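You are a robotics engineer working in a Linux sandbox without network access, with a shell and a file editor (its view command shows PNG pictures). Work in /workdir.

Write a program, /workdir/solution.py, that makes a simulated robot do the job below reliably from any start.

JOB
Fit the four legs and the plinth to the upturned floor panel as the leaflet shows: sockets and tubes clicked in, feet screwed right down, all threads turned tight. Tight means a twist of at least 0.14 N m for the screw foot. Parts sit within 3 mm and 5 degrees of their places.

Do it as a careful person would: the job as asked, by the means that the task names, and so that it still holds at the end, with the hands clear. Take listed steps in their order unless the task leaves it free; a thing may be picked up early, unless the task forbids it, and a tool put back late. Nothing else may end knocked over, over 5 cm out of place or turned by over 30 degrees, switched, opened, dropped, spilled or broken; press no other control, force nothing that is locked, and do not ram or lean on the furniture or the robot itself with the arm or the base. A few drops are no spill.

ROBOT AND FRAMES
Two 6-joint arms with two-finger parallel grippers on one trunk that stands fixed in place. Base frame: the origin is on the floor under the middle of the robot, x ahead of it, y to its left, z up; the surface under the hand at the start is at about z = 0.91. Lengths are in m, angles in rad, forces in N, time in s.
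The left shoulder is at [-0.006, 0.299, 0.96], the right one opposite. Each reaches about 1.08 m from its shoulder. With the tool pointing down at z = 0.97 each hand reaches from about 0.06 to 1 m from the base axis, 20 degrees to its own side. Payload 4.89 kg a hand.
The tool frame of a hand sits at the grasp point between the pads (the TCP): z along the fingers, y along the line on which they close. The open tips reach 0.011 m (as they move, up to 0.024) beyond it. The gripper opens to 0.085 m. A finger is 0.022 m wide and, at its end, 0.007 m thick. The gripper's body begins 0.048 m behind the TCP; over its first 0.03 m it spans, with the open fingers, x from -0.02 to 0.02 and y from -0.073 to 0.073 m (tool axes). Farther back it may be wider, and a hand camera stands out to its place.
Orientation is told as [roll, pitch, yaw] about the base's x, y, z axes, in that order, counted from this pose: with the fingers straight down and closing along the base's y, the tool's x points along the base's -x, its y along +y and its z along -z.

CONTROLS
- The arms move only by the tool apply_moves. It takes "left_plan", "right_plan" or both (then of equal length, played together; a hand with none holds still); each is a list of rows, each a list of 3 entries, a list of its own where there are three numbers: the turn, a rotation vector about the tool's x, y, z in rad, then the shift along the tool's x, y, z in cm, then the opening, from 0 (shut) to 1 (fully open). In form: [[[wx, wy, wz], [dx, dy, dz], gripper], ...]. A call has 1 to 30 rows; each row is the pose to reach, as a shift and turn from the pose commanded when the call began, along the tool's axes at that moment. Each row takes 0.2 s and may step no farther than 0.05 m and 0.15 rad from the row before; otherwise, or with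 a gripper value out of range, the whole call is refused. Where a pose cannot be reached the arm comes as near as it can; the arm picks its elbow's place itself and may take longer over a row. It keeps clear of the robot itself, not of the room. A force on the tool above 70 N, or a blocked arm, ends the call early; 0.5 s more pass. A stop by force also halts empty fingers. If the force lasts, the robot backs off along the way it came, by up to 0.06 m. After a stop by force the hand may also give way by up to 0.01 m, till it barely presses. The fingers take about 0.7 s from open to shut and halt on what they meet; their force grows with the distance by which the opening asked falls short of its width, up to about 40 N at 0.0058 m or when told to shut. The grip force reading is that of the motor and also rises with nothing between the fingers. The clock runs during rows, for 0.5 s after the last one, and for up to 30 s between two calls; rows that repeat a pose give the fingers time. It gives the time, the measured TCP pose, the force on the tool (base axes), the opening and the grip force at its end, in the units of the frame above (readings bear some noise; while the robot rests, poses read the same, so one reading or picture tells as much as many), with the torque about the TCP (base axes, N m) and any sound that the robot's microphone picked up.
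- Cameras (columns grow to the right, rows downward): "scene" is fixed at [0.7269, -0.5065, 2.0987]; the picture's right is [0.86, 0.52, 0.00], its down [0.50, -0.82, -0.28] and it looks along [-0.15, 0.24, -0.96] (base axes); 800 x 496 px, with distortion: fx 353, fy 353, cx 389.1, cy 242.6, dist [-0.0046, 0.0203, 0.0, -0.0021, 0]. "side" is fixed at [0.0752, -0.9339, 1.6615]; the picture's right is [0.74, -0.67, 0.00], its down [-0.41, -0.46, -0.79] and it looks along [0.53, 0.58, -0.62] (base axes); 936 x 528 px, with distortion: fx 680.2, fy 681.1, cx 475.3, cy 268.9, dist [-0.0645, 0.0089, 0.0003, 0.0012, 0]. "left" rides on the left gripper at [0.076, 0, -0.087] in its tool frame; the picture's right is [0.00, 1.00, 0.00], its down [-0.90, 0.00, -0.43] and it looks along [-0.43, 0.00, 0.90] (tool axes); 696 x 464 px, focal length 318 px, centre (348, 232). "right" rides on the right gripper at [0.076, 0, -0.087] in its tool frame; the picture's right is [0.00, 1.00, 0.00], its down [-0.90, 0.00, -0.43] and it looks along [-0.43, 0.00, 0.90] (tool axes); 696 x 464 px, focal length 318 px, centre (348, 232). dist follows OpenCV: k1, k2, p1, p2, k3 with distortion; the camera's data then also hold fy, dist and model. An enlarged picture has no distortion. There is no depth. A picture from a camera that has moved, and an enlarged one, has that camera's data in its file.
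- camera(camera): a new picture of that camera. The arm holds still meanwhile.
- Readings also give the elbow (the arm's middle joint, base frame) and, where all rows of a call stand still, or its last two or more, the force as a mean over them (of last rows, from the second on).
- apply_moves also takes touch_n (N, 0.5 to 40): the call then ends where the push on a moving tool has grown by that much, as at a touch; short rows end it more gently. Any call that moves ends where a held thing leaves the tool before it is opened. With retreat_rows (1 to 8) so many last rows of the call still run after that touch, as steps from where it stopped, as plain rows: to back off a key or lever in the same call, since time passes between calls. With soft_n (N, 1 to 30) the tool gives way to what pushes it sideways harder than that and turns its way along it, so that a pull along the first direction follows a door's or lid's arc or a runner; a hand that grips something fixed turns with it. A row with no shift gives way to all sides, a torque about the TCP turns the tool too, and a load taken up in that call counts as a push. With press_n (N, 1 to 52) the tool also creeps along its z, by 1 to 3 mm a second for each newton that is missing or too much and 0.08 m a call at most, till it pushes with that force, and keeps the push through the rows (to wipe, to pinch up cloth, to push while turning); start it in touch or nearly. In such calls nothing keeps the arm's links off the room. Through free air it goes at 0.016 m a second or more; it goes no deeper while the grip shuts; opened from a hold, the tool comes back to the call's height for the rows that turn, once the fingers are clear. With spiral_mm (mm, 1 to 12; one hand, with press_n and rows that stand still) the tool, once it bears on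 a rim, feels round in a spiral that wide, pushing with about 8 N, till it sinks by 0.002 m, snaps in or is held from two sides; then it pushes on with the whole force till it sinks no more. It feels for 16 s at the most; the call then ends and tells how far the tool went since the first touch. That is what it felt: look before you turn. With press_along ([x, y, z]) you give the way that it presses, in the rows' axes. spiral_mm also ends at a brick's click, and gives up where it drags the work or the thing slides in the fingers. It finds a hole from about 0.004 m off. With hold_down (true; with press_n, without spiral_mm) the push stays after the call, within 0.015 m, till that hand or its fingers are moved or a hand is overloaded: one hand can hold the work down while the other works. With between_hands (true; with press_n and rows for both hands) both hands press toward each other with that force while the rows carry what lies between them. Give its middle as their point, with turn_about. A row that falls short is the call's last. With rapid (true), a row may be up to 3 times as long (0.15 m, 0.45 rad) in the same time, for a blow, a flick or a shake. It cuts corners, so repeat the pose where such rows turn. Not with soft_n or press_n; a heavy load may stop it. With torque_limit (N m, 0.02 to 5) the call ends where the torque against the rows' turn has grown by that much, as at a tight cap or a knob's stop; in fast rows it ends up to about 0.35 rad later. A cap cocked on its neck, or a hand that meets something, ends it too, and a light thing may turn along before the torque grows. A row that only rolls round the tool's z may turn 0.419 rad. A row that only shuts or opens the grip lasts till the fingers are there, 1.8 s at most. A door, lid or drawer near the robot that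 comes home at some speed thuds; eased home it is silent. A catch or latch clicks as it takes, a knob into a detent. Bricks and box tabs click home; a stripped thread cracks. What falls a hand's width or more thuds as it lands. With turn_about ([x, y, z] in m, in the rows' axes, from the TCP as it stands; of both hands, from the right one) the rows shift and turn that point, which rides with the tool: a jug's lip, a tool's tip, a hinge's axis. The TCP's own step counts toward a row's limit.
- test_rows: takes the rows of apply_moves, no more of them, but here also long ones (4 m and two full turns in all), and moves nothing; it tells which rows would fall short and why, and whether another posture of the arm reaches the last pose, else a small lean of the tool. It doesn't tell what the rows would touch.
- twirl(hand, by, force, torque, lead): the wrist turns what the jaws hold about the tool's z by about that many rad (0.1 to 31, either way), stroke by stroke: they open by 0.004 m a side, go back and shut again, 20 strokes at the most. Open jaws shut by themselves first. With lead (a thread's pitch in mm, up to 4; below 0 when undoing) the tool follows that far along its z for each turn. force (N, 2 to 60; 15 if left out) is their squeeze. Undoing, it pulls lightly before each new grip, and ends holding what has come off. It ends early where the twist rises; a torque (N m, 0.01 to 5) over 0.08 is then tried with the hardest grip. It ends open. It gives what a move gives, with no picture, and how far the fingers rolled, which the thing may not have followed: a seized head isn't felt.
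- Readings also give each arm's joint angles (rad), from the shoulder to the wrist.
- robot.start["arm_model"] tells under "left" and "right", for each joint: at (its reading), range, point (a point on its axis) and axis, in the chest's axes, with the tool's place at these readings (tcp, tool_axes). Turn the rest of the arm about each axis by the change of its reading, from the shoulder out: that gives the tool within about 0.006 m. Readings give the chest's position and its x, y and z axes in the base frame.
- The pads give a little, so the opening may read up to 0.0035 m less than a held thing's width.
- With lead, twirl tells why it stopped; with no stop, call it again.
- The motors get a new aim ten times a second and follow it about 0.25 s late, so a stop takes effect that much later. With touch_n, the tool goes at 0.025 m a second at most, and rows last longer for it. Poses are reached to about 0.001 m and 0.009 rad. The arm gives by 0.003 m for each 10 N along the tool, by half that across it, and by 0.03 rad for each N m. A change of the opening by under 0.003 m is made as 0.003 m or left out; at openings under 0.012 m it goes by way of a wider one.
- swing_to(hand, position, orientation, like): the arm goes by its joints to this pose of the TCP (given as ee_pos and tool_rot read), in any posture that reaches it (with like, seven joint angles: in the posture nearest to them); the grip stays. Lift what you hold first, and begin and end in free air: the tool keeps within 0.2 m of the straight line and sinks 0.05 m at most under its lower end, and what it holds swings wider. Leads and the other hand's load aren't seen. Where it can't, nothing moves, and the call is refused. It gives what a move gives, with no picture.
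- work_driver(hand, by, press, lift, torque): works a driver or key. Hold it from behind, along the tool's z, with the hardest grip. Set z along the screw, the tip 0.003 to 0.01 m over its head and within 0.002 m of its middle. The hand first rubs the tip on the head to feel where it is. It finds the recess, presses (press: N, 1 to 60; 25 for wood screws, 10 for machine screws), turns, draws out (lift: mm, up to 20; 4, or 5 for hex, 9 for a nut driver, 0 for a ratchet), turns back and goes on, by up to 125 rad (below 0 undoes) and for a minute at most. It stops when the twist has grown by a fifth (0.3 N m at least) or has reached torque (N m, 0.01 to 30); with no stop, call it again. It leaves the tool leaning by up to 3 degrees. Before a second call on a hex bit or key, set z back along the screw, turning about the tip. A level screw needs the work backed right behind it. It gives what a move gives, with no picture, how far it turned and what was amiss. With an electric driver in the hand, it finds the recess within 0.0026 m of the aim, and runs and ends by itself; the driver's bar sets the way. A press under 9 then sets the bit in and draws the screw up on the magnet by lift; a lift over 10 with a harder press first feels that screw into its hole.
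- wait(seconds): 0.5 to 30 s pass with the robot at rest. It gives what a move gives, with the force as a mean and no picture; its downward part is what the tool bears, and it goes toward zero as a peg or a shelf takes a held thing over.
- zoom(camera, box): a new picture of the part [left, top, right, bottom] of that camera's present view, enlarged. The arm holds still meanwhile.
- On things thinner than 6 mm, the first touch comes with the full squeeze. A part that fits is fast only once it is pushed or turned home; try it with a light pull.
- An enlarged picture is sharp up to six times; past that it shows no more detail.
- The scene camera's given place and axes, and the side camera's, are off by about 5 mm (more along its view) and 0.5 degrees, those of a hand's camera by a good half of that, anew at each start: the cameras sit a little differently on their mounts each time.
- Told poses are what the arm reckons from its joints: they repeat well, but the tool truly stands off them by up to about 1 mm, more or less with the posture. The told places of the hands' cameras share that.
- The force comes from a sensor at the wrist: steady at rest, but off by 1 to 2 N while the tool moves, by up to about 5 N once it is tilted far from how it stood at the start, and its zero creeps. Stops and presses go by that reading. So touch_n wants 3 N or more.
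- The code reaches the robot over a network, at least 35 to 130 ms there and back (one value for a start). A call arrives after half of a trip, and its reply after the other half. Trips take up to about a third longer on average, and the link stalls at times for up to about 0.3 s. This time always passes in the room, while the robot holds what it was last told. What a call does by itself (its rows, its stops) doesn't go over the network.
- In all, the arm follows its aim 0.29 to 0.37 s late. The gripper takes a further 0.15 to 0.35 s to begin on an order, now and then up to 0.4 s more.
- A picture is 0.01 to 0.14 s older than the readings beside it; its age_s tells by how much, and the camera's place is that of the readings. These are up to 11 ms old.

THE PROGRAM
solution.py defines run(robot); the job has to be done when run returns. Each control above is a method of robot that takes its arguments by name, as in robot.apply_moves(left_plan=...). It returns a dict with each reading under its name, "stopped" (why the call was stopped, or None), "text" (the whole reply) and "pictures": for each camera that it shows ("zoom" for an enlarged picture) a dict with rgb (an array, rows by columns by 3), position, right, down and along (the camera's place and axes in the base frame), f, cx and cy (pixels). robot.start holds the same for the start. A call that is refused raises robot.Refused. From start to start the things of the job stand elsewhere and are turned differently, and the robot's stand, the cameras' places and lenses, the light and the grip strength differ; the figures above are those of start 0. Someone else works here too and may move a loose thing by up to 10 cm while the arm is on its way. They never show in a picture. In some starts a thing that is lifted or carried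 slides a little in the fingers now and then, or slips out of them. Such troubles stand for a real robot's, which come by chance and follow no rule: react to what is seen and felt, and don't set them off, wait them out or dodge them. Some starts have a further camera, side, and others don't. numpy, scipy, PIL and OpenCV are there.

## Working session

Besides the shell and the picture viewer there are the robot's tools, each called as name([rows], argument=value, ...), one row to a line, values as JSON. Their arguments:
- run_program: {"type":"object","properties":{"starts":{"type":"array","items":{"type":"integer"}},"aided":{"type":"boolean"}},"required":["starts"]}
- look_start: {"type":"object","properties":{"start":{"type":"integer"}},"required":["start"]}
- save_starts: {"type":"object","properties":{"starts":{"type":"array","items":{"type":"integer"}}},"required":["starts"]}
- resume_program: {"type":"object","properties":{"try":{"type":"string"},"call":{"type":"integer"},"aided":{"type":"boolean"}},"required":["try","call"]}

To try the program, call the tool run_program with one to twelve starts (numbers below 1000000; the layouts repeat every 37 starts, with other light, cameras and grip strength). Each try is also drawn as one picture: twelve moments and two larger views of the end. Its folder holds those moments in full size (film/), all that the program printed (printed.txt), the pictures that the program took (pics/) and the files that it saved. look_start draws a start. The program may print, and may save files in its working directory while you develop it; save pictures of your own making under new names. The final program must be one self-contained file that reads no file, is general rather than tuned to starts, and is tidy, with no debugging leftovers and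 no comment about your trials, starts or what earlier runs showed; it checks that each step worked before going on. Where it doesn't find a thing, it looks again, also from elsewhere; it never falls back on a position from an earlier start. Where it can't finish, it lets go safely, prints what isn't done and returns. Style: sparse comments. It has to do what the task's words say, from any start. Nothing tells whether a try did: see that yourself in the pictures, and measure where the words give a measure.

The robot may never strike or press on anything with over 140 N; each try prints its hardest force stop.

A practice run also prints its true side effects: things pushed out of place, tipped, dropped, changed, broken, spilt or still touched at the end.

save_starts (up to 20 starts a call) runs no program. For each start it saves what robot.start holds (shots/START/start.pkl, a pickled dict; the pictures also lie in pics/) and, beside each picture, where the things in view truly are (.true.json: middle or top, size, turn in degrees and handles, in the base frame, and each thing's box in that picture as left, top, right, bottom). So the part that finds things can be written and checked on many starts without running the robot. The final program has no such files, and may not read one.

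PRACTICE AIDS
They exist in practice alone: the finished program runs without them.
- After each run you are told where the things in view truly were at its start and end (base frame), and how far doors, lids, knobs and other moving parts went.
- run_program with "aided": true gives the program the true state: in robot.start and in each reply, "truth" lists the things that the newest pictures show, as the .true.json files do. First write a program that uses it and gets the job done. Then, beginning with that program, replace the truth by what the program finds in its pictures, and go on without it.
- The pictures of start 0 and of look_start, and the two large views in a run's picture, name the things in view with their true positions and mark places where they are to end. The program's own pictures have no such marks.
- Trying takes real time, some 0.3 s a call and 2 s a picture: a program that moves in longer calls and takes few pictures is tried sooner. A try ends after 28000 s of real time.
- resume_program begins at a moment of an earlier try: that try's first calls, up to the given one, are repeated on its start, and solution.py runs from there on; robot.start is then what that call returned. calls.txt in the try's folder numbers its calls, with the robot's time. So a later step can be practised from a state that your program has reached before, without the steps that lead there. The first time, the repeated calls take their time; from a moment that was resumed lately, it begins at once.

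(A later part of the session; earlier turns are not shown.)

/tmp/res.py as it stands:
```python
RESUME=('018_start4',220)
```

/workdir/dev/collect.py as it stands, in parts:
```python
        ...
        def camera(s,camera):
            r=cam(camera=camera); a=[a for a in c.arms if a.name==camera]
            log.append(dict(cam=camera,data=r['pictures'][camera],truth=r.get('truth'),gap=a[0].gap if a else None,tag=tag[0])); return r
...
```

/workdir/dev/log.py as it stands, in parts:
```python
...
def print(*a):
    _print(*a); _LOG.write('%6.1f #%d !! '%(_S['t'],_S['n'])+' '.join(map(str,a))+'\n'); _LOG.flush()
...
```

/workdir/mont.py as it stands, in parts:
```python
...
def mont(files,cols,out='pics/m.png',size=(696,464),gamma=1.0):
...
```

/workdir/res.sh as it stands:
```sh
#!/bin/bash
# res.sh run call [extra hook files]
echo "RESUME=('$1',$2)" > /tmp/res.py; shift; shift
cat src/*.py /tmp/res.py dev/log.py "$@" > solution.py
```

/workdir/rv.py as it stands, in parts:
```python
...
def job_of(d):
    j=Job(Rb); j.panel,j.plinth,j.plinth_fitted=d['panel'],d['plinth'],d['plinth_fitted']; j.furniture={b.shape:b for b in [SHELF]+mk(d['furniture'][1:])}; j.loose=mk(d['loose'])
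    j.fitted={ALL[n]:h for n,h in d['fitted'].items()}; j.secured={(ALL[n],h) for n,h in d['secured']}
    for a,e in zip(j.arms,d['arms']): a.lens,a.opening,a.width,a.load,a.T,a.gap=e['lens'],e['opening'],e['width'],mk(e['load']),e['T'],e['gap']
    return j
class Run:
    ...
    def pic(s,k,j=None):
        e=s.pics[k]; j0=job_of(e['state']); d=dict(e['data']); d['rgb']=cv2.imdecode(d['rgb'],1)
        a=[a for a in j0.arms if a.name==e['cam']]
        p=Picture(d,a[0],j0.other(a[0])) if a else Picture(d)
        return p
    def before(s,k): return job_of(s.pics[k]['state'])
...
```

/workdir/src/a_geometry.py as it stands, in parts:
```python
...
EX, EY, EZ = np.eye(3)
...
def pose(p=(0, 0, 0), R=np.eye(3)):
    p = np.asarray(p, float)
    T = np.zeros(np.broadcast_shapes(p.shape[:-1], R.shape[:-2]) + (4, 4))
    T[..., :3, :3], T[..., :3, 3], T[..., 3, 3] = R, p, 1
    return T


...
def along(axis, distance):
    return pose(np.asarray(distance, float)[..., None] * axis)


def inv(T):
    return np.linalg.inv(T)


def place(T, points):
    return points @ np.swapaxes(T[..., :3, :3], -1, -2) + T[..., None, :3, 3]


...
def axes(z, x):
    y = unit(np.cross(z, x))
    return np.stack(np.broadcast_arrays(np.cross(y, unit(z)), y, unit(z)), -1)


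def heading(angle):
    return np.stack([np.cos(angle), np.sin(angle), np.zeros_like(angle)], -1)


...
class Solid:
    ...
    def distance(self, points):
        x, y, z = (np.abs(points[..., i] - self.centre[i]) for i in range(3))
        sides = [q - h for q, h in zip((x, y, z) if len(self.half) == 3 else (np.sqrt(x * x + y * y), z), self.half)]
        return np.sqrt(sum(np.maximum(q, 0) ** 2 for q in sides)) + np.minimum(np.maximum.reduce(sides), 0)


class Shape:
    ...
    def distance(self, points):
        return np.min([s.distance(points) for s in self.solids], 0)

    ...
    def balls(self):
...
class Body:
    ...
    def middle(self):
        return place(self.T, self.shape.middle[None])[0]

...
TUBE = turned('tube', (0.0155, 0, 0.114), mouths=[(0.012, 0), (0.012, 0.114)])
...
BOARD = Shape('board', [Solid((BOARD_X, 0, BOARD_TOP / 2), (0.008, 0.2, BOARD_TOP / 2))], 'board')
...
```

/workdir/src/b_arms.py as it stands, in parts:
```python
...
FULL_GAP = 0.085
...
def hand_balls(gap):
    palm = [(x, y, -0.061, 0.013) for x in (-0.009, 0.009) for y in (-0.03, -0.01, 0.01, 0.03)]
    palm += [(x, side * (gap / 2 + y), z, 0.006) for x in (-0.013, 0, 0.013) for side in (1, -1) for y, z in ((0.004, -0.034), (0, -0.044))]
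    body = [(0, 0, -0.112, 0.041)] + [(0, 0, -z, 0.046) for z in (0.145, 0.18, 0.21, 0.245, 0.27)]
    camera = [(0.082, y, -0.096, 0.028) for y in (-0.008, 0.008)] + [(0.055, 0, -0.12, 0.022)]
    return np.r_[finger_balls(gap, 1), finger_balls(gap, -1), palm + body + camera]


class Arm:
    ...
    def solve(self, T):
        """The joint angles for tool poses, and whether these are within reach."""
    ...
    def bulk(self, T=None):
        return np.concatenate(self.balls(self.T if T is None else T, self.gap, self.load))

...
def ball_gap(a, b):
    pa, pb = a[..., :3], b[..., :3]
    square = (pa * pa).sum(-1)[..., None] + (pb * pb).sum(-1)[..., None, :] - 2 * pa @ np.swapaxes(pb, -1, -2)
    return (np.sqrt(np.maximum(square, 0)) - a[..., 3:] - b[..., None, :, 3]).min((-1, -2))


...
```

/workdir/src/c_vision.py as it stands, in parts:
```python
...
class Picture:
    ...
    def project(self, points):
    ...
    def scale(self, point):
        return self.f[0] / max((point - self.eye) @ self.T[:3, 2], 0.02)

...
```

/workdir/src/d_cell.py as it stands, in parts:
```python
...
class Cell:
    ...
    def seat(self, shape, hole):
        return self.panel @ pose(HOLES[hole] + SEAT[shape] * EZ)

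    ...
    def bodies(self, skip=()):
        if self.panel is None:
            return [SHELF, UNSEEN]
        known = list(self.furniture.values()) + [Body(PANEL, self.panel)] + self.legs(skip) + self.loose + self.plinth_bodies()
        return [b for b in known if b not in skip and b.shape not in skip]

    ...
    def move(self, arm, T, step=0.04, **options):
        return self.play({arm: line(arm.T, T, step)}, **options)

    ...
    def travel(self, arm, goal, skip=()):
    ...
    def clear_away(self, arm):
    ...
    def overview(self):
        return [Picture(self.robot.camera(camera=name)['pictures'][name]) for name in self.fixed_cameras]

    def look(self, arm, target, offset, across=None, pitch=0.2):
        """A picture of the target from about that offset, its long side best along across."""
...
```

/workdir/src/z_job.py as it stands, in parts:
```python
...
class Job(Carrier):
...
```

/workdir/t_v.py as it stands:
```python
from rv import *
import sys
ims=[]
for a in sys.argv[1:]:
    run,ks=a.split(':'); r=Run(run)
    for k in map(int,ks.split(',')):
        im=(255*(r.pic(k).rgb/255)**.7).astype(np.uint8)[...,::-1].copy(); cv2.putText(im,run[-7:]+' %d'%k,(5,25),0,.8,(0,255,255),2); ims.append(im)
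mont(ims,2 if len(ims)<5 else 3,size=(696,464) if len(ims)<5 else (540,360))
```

```bash
cd /workdir && python3 rv.py 023_start44 74 79 80 && cp pics/m.png pics/m1.png && sed -n 100,108p runs/023_start60/log.txt | cut -c1-200 && grep -n "^27[6-9]\|^28[0-3]" runs/023_start60/calls.txt | cut -c1-250; python3 t_v.py 023_start60:74,75,76,78
```

```text
 520.1 #243 p63 press 50 [-2.5, 4.2, 31.3] 1053.1 sounds=heard: snap
 540.2 #252 p65 panel 0.74 [-0.97, -0.12] PERR [-1.6, 0.4]
 568.8 #263 p69 plinth 0.63 [0.97, -0.15, 0.92] [0.0, -0.0, -1.2] ERR [-0.9, 1.2, 0.5] yaw -91.2/-91.0 tilt 0
 575.7 #267 p71 panel 0.85 [1.06, 1.93] PERR [-2.5, 0.3]
 575.7 #267 p71 target 0.68 [-0.48, -1.12, -0.65] PERR [-1.5, 2.2]
 581.0 #271 p73 panel 0.78 [0.66, -0.98] PERR [-1.9, 1.1]
 581.0 #271 p73 target 0.67 [0.32, 0.24, -0.74] PERR [-1.3, 0.1]
 596.5 #276 p75 standing 0.46 [0.09, -0.74, -0.0] [0.0, -0.0, 0.09] ERR [-0.8, 0.5, 0.5] yaw -91.1/-91.0 tilt 0
 602.6 #278 p75 gripped [41.7, 41.7] [-4.6, 5.8, 3.8] [0.7, -2.8, 0.4]
276:276 596.6 s camera
277:277 600.4 s apply_moves
278:278 602.6 s apply_moves
279:279 604.8 s apply_moves
280:280 610.5 s apply_moves
281:281 612.2 s apply_moves
282:282 613.6 s apply_moves
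283:283 615.9 s apply_moves
```

View /workdir/pics/m1.png

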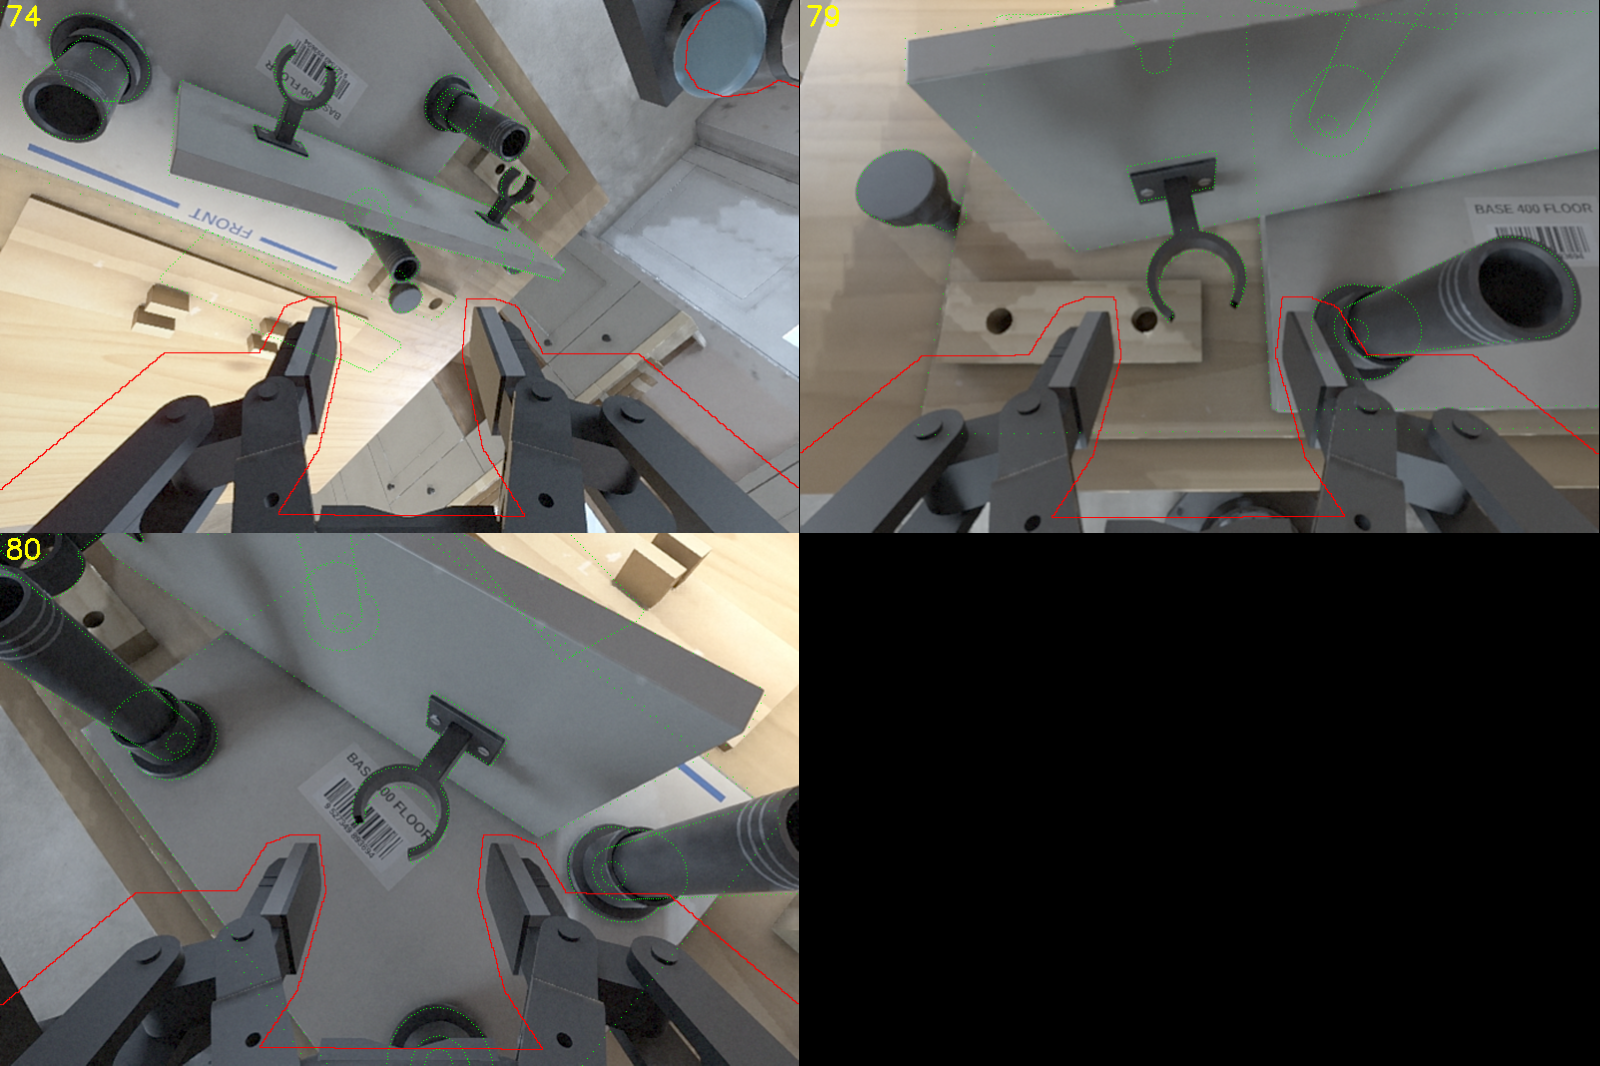

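View /workdir/pics/m.png

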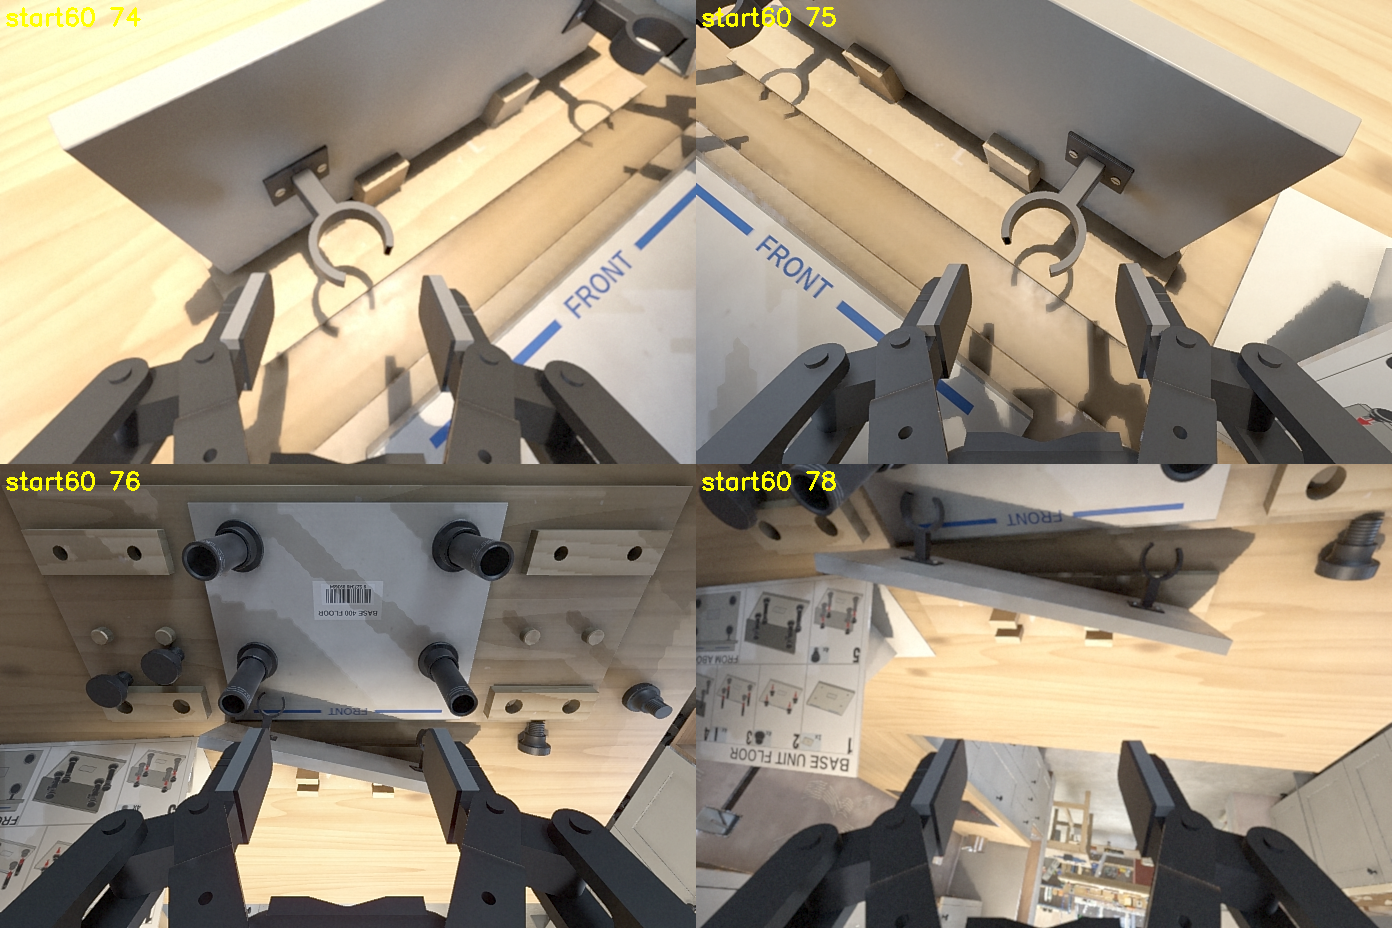

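```bash
cd /workdir && cat > t_x.py <<'E'
from rv import *
r=Run('023_start43')
for k in (84,85,86,87,88,89,90,95):
    for t in r.pics[k]['truth']:
        if t['name'] in('plinth board','unit floor panel'): print(k,{a:(np.round(b,4).tolist() if not isinstance(b,(str,dict)) else b) for a,b in t.items() if a in('name','centre','size','yaw','tilt','top')})
print(r.pics[89]['truth'][1].keys())
E
python3 t_x.py; python3 rv.py 023_start43 86 87 88 89; sed -n 294,306p runs/023_start43/calls.txt
```

```text
84 {'name': 'unit floor panel', 'centre': [0.639, 0.0, 0.928], 'size': [0.364, 0.301, 0.018], 'yaw': -90.0, 'tilt': 0}
84 {'name': 'plinth board', 'centre': [0.601, 0.105, 1.009], 'size': [0.4, 0.083, 0.145], 'yaw': -84.0, 'tilt': 0}
85 {'name': 'unit floor panel', 'centre': [0.639, 0.0, 0.928], 'size': [0.364, 0.301, 0.018], 'yaw': -90.0, 'tilt': 0}
85 {'name': 'plinth board', 'centre': [0.601, 0.105, 1.009], 'size': [0.4, 0.083, 0.145], 'yaw': -84.0, 'tilt': 0}
86 {'name': 'unit floor panel', 'centre': [0.639, 0.0, 0.928], 'size': [0.364, 0.301, 0.018], 'yaw': -90.0, 'tilt': 0}
86 {'name': 'plinth board', 'centre': [0.71, -0.001, 1.086], 'size': [0.4, 0.083, 0.145], 'yaw': -90.0, 'tilt': 2}
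87 {'name': 'unit floor panel', 'centre': [0.639, 0.0, 0.928], 'size': [0.364, 0.301, 0.018], 'yaw': -90.0, 'tilt': 0}
87 {'name': 'plinth board', 'centre': [0.71, -0.001, 1.086], 'size': [0.4, 0.083, 0.145], 'yaw': -90.0, 'tilt': 2}
88 {'name': 'unit floor panel', 'centre': [0.63, 0.012, 0.928], 'size': [0.364, 0.301, 0.018], 'yaw': -91.0, 'tilt': 0}
88 {'name': 'plinth board', 'centre': [0.703, 0.01, 1.008], 'size': [0.4, 0.083, 0.145], 'yaw': -92.0, 'tilt': 3}
89 {'name': 'unit floor panel', 'centre': [0.63, 0.012, 0.928], 'size': [0.364, 0.301, 0.018], 'yaw': -91.0, 'tilt': 0}
89 {'name': 'plinth board', 'centre': [0.703, 0.01, 1.008], 'size': [0.4, 0.083, 0.145], 'yaw': -92.0, 'tilt': 3}
90 {'name': 'unit floor panel', 'centre': [0.63, 0.012, 0.928], 'size': [0.364, 0.301, 0.018], 'yaw': -91.0, 'tilt': 0}
90 {'name': 'plinth board', 'centre': [0.703, 0.01, 1.008], 'size': [0.4, 0.083, 0.145], 'yaw': -92.0, 'tilt': 3}
95 {'name': 'unit floor panel', 'centre': [0.63, 0.012, 0.928], 'size': [0.364, 0.301, 0.018], 'yaw': -91.0, 'tilt': 0}
95 {'name': 'plinth board', 'centre': [0.703, 0.01, 1.008], 'size': [0.4, 0.083, 0.145], 'yaw': -92.0, 'tilt': 3}
dict_keys(['name', 'centre', 'size', 'yaw', 'tilt', 'foot_top_z'])
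294 609.9 s camera
295 612.7 s apply_moves
296 614.9 s apply_moves
297 619.1 s apply_moves
298 619.2 s camera
299 619.3 s camera
300 620.3 s apply_moves
301 626.2 s apply_moves
302 627.5 s apply_moves
303 628.8 s apply_moves
304 630.4 s apply_moves
305 635.3 s apply_moves
306 636.4 s apply_moves
```

View /workdir/pics/m.png

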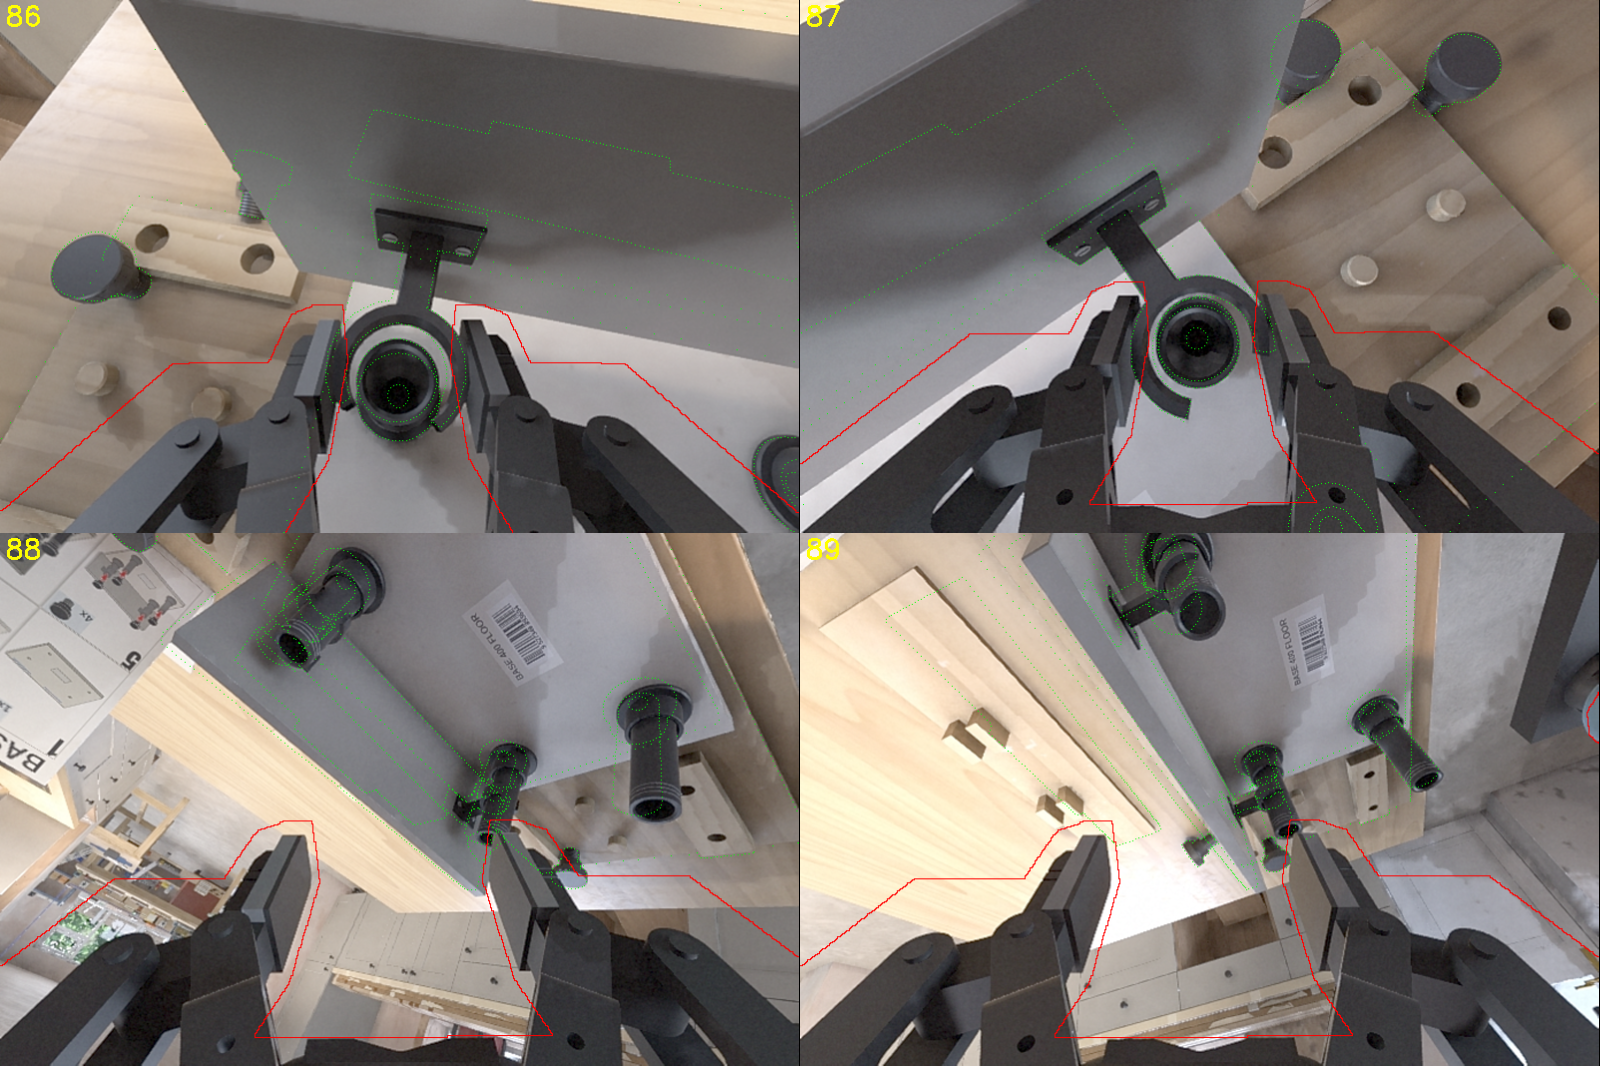

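```bash
cd /workdir && cat > t_x.py <<'E'
from rv import *
r=Run('023_start44')
for n in (287,288,289):
    j=job_of(r.states[n])
    for a in j.arms:
        hand,links=a.balls(a.T,a.gap); B=np.r_[hand,links]; loc=place(inv(a.T),B[:,:3])
        res=sorted(((b.distance(B[:,:3])-B[:,3]).min(),b.shape.name,(1e3*loc[(b.distance(B[:,:3])-B[:,3]).argmin()]).round().tolist(),b.middle.round(2).tolist()) for b in j.bodies())
        print(n,a.name,round(a.gap,4),[(round(1e3*d,1),nm,l,m) for d,nm,l,m in res[:2]], np.degrees(np.arccos(-a.T[2,2])).round())
    print('arms',ball_gap(j.arms[0].bulk()[None],j.arms[1].bulk()[None]))
E
python3 t_x.py; grep -h -c "left the tool\|slipped" runs/02[0-3]*/log.txt | tr '\n' ' '; ls -d runs/02[0-3]* | tr '\n' ' '; grep -n "short" runs/02[0-3]*/log.txt | cut -c1-150 | head -30
```

```text
287 left 0.0597 [(np.float64(26.8), 'clip', [-9.0, -32.0, 17.0], [0.52, 0.13, 1.01]), (np.float64(38.1), 'tube', [9.0, 52.0, -31.0], [0.48, 0.03, 1.0])] 42.0
287 right 0.06 [(np.float64(25.1), 'tube', [-9.0, 30.0, -61.0], [0.48, -0.23, 1.0]), (np.float64(28.3), 'clip', [-9.0, 32.0, 17.0], [0.57, -0.12, 1.01])] 42.0
arms [0.18873495]
288 left 0.0597 [(np.float64(10.7), 'clip', [0.0, 32.0, 17.0], [0.52, 0.13, 1.01]), (np.float64(25.0), 'tube', [9.0, 52.0, -31.0], [0.48, 0.03, 1.0])] 42.0
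288 right 0.06 [(np.float64(11.0), 'clip', [-0.0, 32.0, 17.0], [0.57, -0.12, 1.01]), (np.float64(19.2), 'tube', [0.0, -0.0, -112.0], [0.48, -0.23, 1.0])] 42.0
arms [0.17503253]
289 left 0.0597 [(np.float64(10.2), 'clip', [0.0, 32.0, 17.0], [0.52, 0.13, 1.01]), (np.float64(24.7), 'tube', [9.0, 52.0, -31.0], [0.48, 0.03, 1.0])] 42.0
289 right 0.06 [(np.float64(10.7), 'clip', [-0.0, 32.0, 17.0], [0.57, -0.12, 1.01]), (np.float64(19.4), 'tube', [-0.0, 0.0, -112.0], [0.48, -0.23, 1.0])] 41.0
arms [0.17435669]
0 4 0 0 0 0 0 0 0 0 0 0 0 0 0 0 0 0 0 2 0 2 2 0 runs/020_start0 runs/020_start28 runs/020_start3 runs/020_start8 runs/021_start0 runs/021_start11 runs/021_start23 runs/021_start8 runs/022_start38 runs/022_start39 runs/022_start40 runs/022_start48 runs/022_start60 runs/022_start64 runs/022_start65 runs/022_start69 runs/023_start38 runs/023_start43 runs/023_start44 runs/023_start46 runs/023_start47 runs/023_start49 runs/023_start60 runs/023_start62 runs/020_start28/log.txt:155:1074.4 #469 p127 TEXT left hand out of reach, approached as far as the arm can: row 3 (row 3: joint 3 at its end (1 is at
runs/021_start0/log.txt:62: 340.3 #170 p50 short [-2.3, -8.2, -35.9]
runs/022_start60/log.txt:76: 431.7 #198 p54 TEXT left hand out of reach, approached as far as the arm can: row 2 (row 2: joint 3 at its end (1 is at t
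runs/022_start60/log.txt:79: 435.7 #201 p54 TEXT left hand out of reach, approached as far as the arm can: row 1 (row 1: joint 3 at its end (1 is at t
runs/022_start60/log.txt:85: 488.1 #225 p63 TEXT left hand out of reach, approached as far as the arm can: row 2 (row 2: joint 3 at its end (1 is at t
runs/022_start60/log.txt:88: 491.9 #228 p63 TEXT left hand out of reach, approached as far as the arm can: row 1 (row 1: joint 3 at its end (1 is at t
runs/022_start60/log.txt:106: 607.6 #278 p77 short [-4.8, 3.0, -22.0]
runs/022_start64/log.txt:63: 361.4 #174 p50 short [2.4, -0.2, -34.9]
runs/022_start64/log.txt:90: 489.4 #234 p66 TEXT left hand out of reach, approached as far as the arm can: row 2 (row 2: the arm would meet the other 
runs/022_start65/log.txt:49: 324.0 #146 p44 short [7.4, 11.0, -18.3]
runs/022_start65/log.txt:56: 387.8 #172 p53 short [0.6, 2.0, -4.4]
runs/023_start44/log.txt:110: 584.3 #288 p80 short [16.9, -0.3, -18.5] [11.1, 12.2, -19.0]
runs/023_start44/log.txt:111: 585.4 #289 p80 short [16.0, -0.4, -17.0] [11.1, 11.8, -18.6]
runs/023_start44/log.txt:120: 654.8 #324 p92 short [16.6, 0.0, -19.5] [13.3, 11.5, -18.8]
runs/023_start44/log.txt:121: 655.8 #325 p92 short [16.1, -0.1, -18.6] [12.4, 12.0, -18.5]
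runs/023_start44/log.txt:130: 724.8 #360 p104 short [16.9, 0.3, -19.0] [12.2, 12.1, -18.6]
runs/023_start44/log.txt:131: 725.8 #361 p104 short [15.6, 0.4, -17.4] [11.6, 11.7, -18.8]
runs/023_start44/log.txt:140: 794.9 #396 p116 short [16.7, 0.1, -18.0] [11.8, 11.9, -18.6]
runs/023_start44/log.txt:141: 795.9 #397 p116 short [15.4, -0.3, -17.7] [11.9, 11.7, -18.5]
runs/023_start44/log.txt:150: 865.0 #432 p128 short [16.5, -0.6, -18.1] [11.5, 12.0, -19.0]
runs/023_start44/log.txt:151: 866.0 #433 p128 short [15.5, -0.3, -16.5] [10.5, 11.4, -19.1]
runs/023_start44/log.txt:160: 935.2 #468 p140 short [16.9, 0.5, -19.1] [11.7, 12.6, -18.5]
runs/023_start44/log.txt:161: 936.3 #469 p140 short [16.0, 0.4, -18.1] [11.6, 12.3, -18.3]
runs/023_start47/log.txt:197:1115.6 #542 p119 TEXT right hand out of reach, approached as far as the arm can: row 3 (row 3: joint 3 at its end (1 is a
```

```bash
cd /workdir && cat > t_x.py <<'E'
from rv import *
r=Run('023_start44')
for n in (288,324,360):
    j=job_of(r.states[n])
    for a in j.arms:
        for h in range(4):
            rim=place(j.seat(TUBE,h),.0155*heading(np.arange(36)*np.pi/18)+.114*EZ)
            loc=place(inv(a.T),rim); i=np.hypot(loc[:,0],loc[:,1]).argmin()
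            if np.hypot(*loc[i,:2])<.09: print(n,a.name,h,(1e3*loc[i]).round())
        hand,links=a.balls(a.T,a.gap)
        print(a.name,'links',[(round(1e3*(b.distance(links[:,:3])-links[:,3]).min()),b.shape.name) for b in j.bodies() if (b.distance(links[:,:3])-links[:,3]).min()<.06], 'low',(links[:,2]-links[:,3]).min().round(3), (hand[:,2]-hand[:,3]).min().round(3), a.solve(a.T)[0].round(2))
        print('board',(1e3*(Body(BOARD,j.plinth).distance(hand[:,:3])-hand[:,3])).min().round(),hand_balls(a.gap)[(Body(BOARD,j.plinth).distance(hand[:,:3])-hand[:,3]).argmin()])
E
python3 t_x.py; ls runs/023_start44/film runs/023_start44 | head -40
```

```text
288 left 2 [ 21.  82. -17.]
left links [(42, 'shelf')] low 0.892 1.009 [ 0.5  -0.06  2.28  2.89  1.9  -2.76]
board 47.0 [ 0.009    -0.03485   0.017325  0.002   ]
288 right 3 [-47.  14. -77.]
right links [(42, 'shelf')] low 0.892 1.01 [ 0.06 -0.06  2.25  2.76  1.09  2.52]
board 33.0 [0.009   0.0415  0.01125 0.002  ]
324 left 2 [ 20.  82. -16.]
left links [(42, 'shelf')] low 0.892 1.011 [ 0.5  -0.07  2.28  2.88  1.89 -2.76]
board 47.0 [ 0.009    -0.03485   0.017325  0.002   ]
324 right 3 [-46.  17. -76.]
right links [(42, 'shelf')] low 0.892 1.01 [ 0.07 -0.07  2.25  2.76  1.09  2.52]
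board 35.0 [0.009   0.0415  0.01125 0.002  ]
360 left 2 [ 20.  82. -17.]
left links [(42, 'shelf')] low 0.892 1.01 [ 0.5  -0.07  2.28  2.88  1.9  -2.76]
board 47.0 [ 0.009    -0.03485   0.017325  0.002   ]
360 right 3 [-46.  15. -77.]
right links [(42, 'shelf')] low 0.892 1.01 [ 0.07 -0.06  2.25  2.76  1.09  2.52]
board 34.0 [0.009   0.0415  0.01125 0.002  ]
runs/023_start44:
calls.txt
film
film.png
log.txt
pics
pics.pkl
printed.txt
solution.py
states.pkl

runs/023_start44/film:
00_0s.png
01_42s.png
02_69s.png
03_134s.png
04_172s.png
05_243s.png
06_307s.png
07_430s.png
08_531s.png
09_730s.png
10_856s.png
11_952s.png
```

```bash
cd /workdir && cat > /tmp/h.py <<'E'
def _run(robot):
    j=Job(robot)
    for a in j.arms: print(a.name,a.force,a.torque)
    f0={a:(a.force,a.torque) for a in j.arms}
    for a in j.arms:
        s=j.move(a,a.T@along(EZ,.05),.01,touch_n=6)
        f,t=a.force-f0[a][0],a.torque-f0[a][1]; R=a.T[:3,:3]
        print(a.name,s,'tool f',(R.T@f).round(1),'t',(R.T@t).round(2),'line',(R.T@np.cross(f,t)/(f@f)).round(3))
    j.overview()
E
./res.sh 023_start44 287 /tmp/h.py
```

```text
(no output)
```

resume_program(try="023_start44", call=287, aided=true)

```text
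start 44: the program ran to its end; ended at 587 s after 3 calls; force stops 0; side effects: legs tube is still touched; picture: runs/024_start44/film.png
truly, at the start (base frame, m): unit floor panel middle [0.589, -0.1, 0.928], turned -90.0 degrees; plinth board middle [0.866, 0.079, 0.991], turned 78.0 degrees; leg socket middle [0.491, 0.16, 0.947], turned -90.0 degrees; leg socket middle [0.447, 0.244, 0.941], turned -112.0 degrees; leg socket middle [0.491, -0.36, 0.947], turned -90.0 degrees; leg socket middle [0.424, -0.463, 0.938], turned -17.0 degrees; leg tube middle [0.622, 0.195, 0.935], turned 52.0 degrees; leg tube middle [0.632, 0.26, 0.935], turned -75.0 degrees; leg tube middle [0.632, -0.394, 0.935], turned -38.0 degrees; leg tube middle [0.601, -0.45, 0.976], turned -90.0 degrees; screw foot middle [0.712, 0.16, 0.945], turned -90.0 degrees; screw foot middle [0.574, 0.315, 0.935], turned -98.0 degrees; screw foot middle [0.781, -0.489, 0.929], turned -103.0 degrees; screw foot middle [0.673, -0.463, 0.945], turned -31.0 degrees; leg parts board middle [0.589, -0.1, 0.925], turned -90.0 degrees
truly, at the end (base frame, m): unit floor panel middle [0.589, -0.1, 0.928], turned -90.0 degrees; plinth board middle [0.55, 0.005, 1.009], turned -78.0 degrees; leg socket middle [0.633, 0.03, 0.948], turned -152.0 degrees; leg socket middle [0.483, 0.029, 0.948], turned -160.0 degrees; leg socket middle [0.633, -0.23, 0.948], turned -3.0 degrees; leg socket middle [0.483, -0.231, 0.948], turned 6.0 degrees; leg tube middle [0.633, 0.03, 1.0], turned 150.0 degrees; leg tube middle [0.483, 0.029, 1.0], turned 45.0 degrees; leg tube middle [0.633, -0.23, 1.0], turned -60.0 degrees; leg tube middle [0.483, -0.231, 1.0], turned -19.0 degrees; screw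 foot middle [0.712, 0.16, 0.945], turned -90.0 degrees; screw foot middle [0.575, 0.315, 0.935], turned -98.0 degrees; screw foot middle [0.781, -0.489, 0.929], turned -103.0 degrees; screw foot middle [0.673, -0.463, 0.945], turned -31.0 degrees; leg parts board middle [0.589, -0.1, 0.925], turned -90.0 degrees; plinth stand middle [0.842, -0.033, 0.929], turned -93.0 degrees
left [-0.7 -0.8 -1.5] [ 0.09 -0.17  0.11]
right [-0.6  1.  -1. ] [-0.02 -0.07 -0.08]
left None tool f [-0.1  0.3  0.2] t [0.06 0.01 0.02] line [ 0.024  0.107 -0.143]
right stopped in row 5 (right hand): the force on the tool changed by as much as was asked; the commanded pose now lies on the row's line, as far along as the tool got tool f [ 1.3 -0.5  0.1] t [-0.04 -0.13  0.02] line [ 0.005 -0.013 -0.095]
end t=587 calls 290 pics 1 cpu 1
```

```bash
cd /workdir && cat > /tmp/h.py <<'E'
def _run(robot):
    j=Job(robot)
    L,R=j.arms
    j.move(R,R.T@along(EZ,.024),.01,touch_n=6)
    L.opening=FULL_GAP
    j.clear_away(L)
    tgt=place(R.T,np.array([[-.02,0,-.08]]))[0]
    for o in ((0,.3,.03),(.02,.25,.2),(-.1,.28,.1)):
        try: j.look(L,tgt,np.array(o))
        except Mishap as m: print(m)
    for c in j.fixed_cameras: robot.camera(camera=c)
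E
./res.sh 023_start44 287 /tmp/h.py
```

```text
(no output)
```

resume_program(try="023_start44", call=287, aided=true)

```text
start 44: the program ran to its end; ended at 598 s after 10 calls; force stops 0; side effects: none; picture: runs/025_start44/film.png
truly, at the start (base frame, m): unit floor panel middle [0.589, -0.1, 0.928], turned -90.0 degrees; plinth board middle [0.866, 0.079, 0.991], turned 78.0 degrees; leg socket middle [0.491, 0.16, 0.947], turned -90.0 degrees; leg socket middle [0.447, 0.244, 0.941], turned -112.0 degrees; leg socket middle [0.491, -0.36, 0.947], turned -90.0 degrees; leg socket middle [0.424, -0.463, 0.938], turned -17.0 degrees; leg tube middle [0.622, 0.195, 0.935], turned 52.0 degrees; leg tube middle [0.632, 0.26, 0.935], turned -75.0 degrees; leg tube middle [0.632, -0.394, 0.935], turned -38.0 degrees; leg tube middle [0.601, -0.45, 0.976], turned -90.0 degrees; screw foot middle [0.712, 0.16, 0.945], turned -90.0 degrees; screw foot middle [0.574, 0.315, 0.935], turned -98.0 degrees; screw foot middle [0.781, -0.489, 0.929], turned -103.0 degrees; screw foot middle [0.673, -0.463, 0.945], turned -31.0 degrees; leg parts board middle [0.589, -0.1, 0.925], turned -90.0 degrees
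truly, at the end (base frame, m): unit floor panel middle [0.589, -0.1, 0.928], turned -90.0 degrees; plinth board middle [0.55, 0.005, 1.009], turned -78.0 degrees; leg socket middle [0.633, 0.03, 0.948], turned -152.0 degrees; leg socket middle [0.483, 0.029, 0.948], turned -160.0 degrees; leg socket middle [0.633, -0.23, 0.948], turned -3.0 degrees; leg socket middle [0.483, -0.231, 0.948], turned 6.0 degrees; leg tube middle [0.633, 0.03, 1.0], turned 150.0 degrees; leg tube middle [0.483, 0.029, 1.0], turned 45.0 degrees; leg tube middle [0.633, -0.23, 1.0], turned -60.0 degrees; leg tube middle [0.483, -0.231, 1.0], turned -19.0 degrees; screw foot middle [0.712, 0.16, 0.945], turned -90.0 degrees; screw foot middle [0.575, 0.315, 0.935], turned -98.0 degrees; screw foot middle [0.781, -0.489, 0.929], turned -103.0 degrees; screw foot middle [0.673, -0.463, 0.945], turned -31.0 degrees; leg parts board middle [0.589, -0.1, 0.925], turned -90.0 degrees; plinth stand middle [0.842, -0.033, 0.929], turned -93.0 degrees
end t=598 calls 297 pics 4 cpu 1
```

```bash
cd /workdir && cat > t_x.py <<'E'
from rv import *
r=Run('025_start44'); ims=[]
for k in (1,2,3):
    p=r.pic(k); j=r.before(k); R=j.arms[1]
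    im=cv2.resize((255*(p.rgb/255)**.6).astype(np.uint8)[...,::-1],None,fx=2,fy=2)
    for b in R.balls(R.T,R.gap)[0]:
        if b[3]>.009: cv2.circle(im,tuple((2*p.project(b[:3])).astype(int).tolist()),int(2*b[3]*p.scale(b[:3])),(0,255,0),1)
    c=(2*p.project(place(R.T,np.array([[0,0,-.08]]))[0])).astype(int)
    ims.append(im[max(0,c[1]-300):c[1]+300,max(0,c[0]-400):c[0]+400])
mont(ims,2,size=(800,600))
E
python3 t_x.py
```

```text
(no output)
```

View /workdir/pics/m.png

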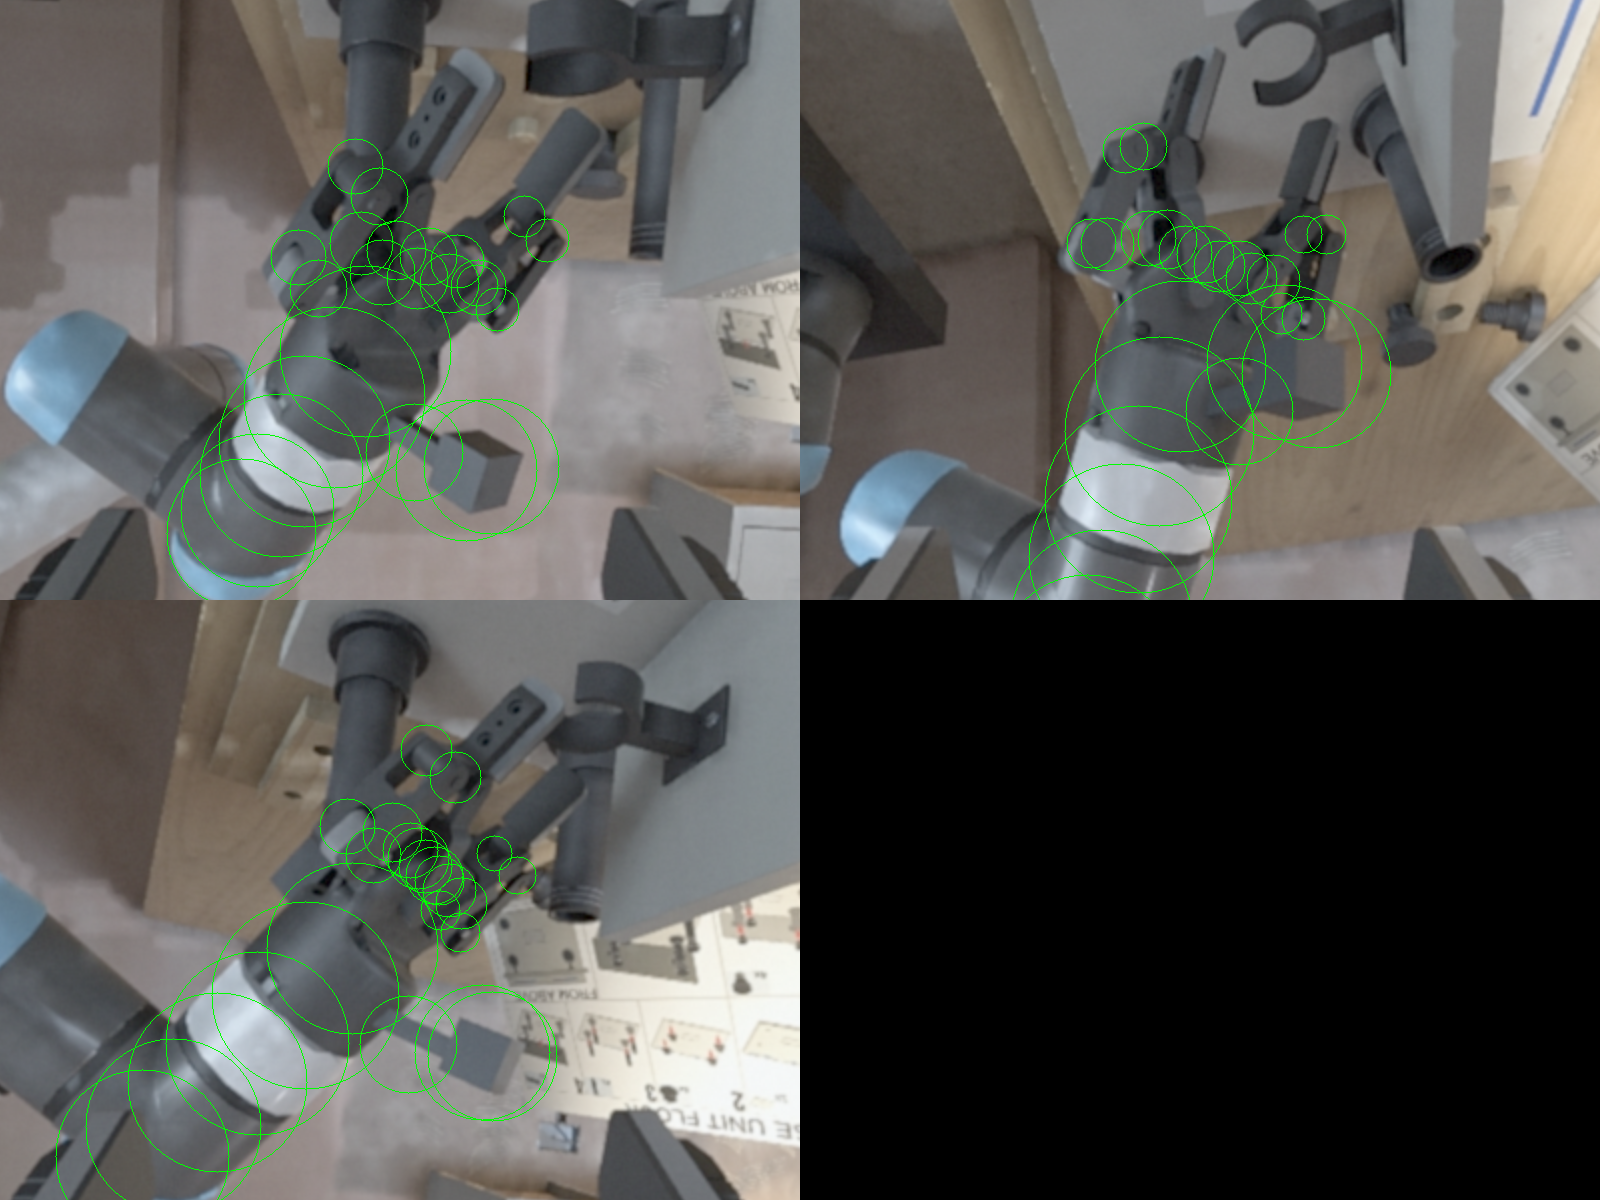

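```bash
cd /workdir && cat > /tmp/h.py <<'E'
def _run(robot):
    j=Job(robot)
    L,R=j.arms
    L.opening=FULL_GAP
    j.clear_away(L)
    for yaw in (0,np.pi/2,np.pi*.95,-np.pi/2):
        try:
            j.travel(R,pose((.55,-.12,1.15),axes(-EZ,heading(np.array(yaw+np.pi)))))
            j.look(L,place(R.T,np.array([[0,0,-.08]]))[0],np.array((0,.27,.03)))
        except Mishap as m: print(m)
E
./res.sh 023_start44 287 /tmp/h.py
```

```text
(no output)
```

resume_program(try="023_start44", call=287, aided=true)

```text
start 44: the program ran to its end; ended at 614 s after 15 calls; force stops 0; side effects: none; picture: runs/026_start44/film.png
truly, at the start (base frame, m): unit floor panel middle [0.589, -0.1, 0.928], turned -90.0 degrees; plinth board middle [0.866, 0.079, 0.991], turned 78.0 degrees; leg socket middle [0.491, 0.16, 0.947], turned -90.0 degrees; leg socket middle [0.447, 0.244, 0.941], turned -112.0 degrees; leg socket middle [0.491, -0.36, 0.947], turned -90.0 degrees; leg socket middle [0.424, -0.463, 0.938], turned -17.0 degrees; leg tube middle [0.622, 0.195, 0.935], turned 52.0 degrees; leg tube middle [0.632, 0.26, 0.935], turned -75.0 degrees; leg tube middle [0.632, -0.394, 0.935], turned -38.0 degrees; leg tube middle [0.601, -0.45, 0.976], turned -90.0 degrees; screw foot middle [0.712, 0.16, 0.945], turned -90.0 degrees; screw foot middle [0.574, 0.315, 0.935], turned -98.0 degrees; screw foot middle [0.781, -0.489, 0.929], turned -103.0 degrees; screw foot middle [0.673, -0.463, 0.945], turned -31.0 degrees; leg parts board middle [0.589, -0.1, 0.925], turned -90.0 degrees
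truly, at the end (base frame, m): unit floor panel middle [0.589, -0.1, 0.928], turned -90.0 degrees; plinth board middle [0.55, 0.005, 1.009], turned -78.0 degrees; leg socket middle [0.633, 0.03, 0.948], turned -152.0 degrees; leg socket middle [0.483, 0.029, 0.948], turned -160.0 degrees; leg socket middle [0.633, -0.23, 0.948], turned -3.0 degrees; leg socket middle [0.483, -0.231, 0.948], turned 6.0 degrees; leg tube middle [0.633, 0.03, 1.0], turned 150.0 degrees; leg tube middle [0.483, 0.029, 1.0], turned 45.0 degrees; leg tube middle [0.633, -0.23, 1.0], turned -60.0 degrees; leg tube middle [0.483, -0.231, 1.0], turned -19.0 degrees; screw foot middle [0.712, 0.16, 0.945], turned -90.0 degrees; screw foot middle [0.575, 0.315, 0.935], turned -98.0 degrees; screw foot middle [0.781, -0.489, 0.929], turned -103.0 degrees; screw foot middle [0.673, -0.463, 0.945], turned -31.0 degrees; leg parts board middle [0.589, -0.1, 0.925], turned -90.0 degrees; plinth stand middle [0.842, -0.033, 0.929], turned -93.0 degrees
end t=614 calls 302 pics 4 cpu 1
```

```bash
cd /workdir && sed -i 's/025_start44/026_start44/; s/for k in (1,2,3)/for k in r.pics/' t_x.py && python3 t_x.py
```

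```text
(no output)
```

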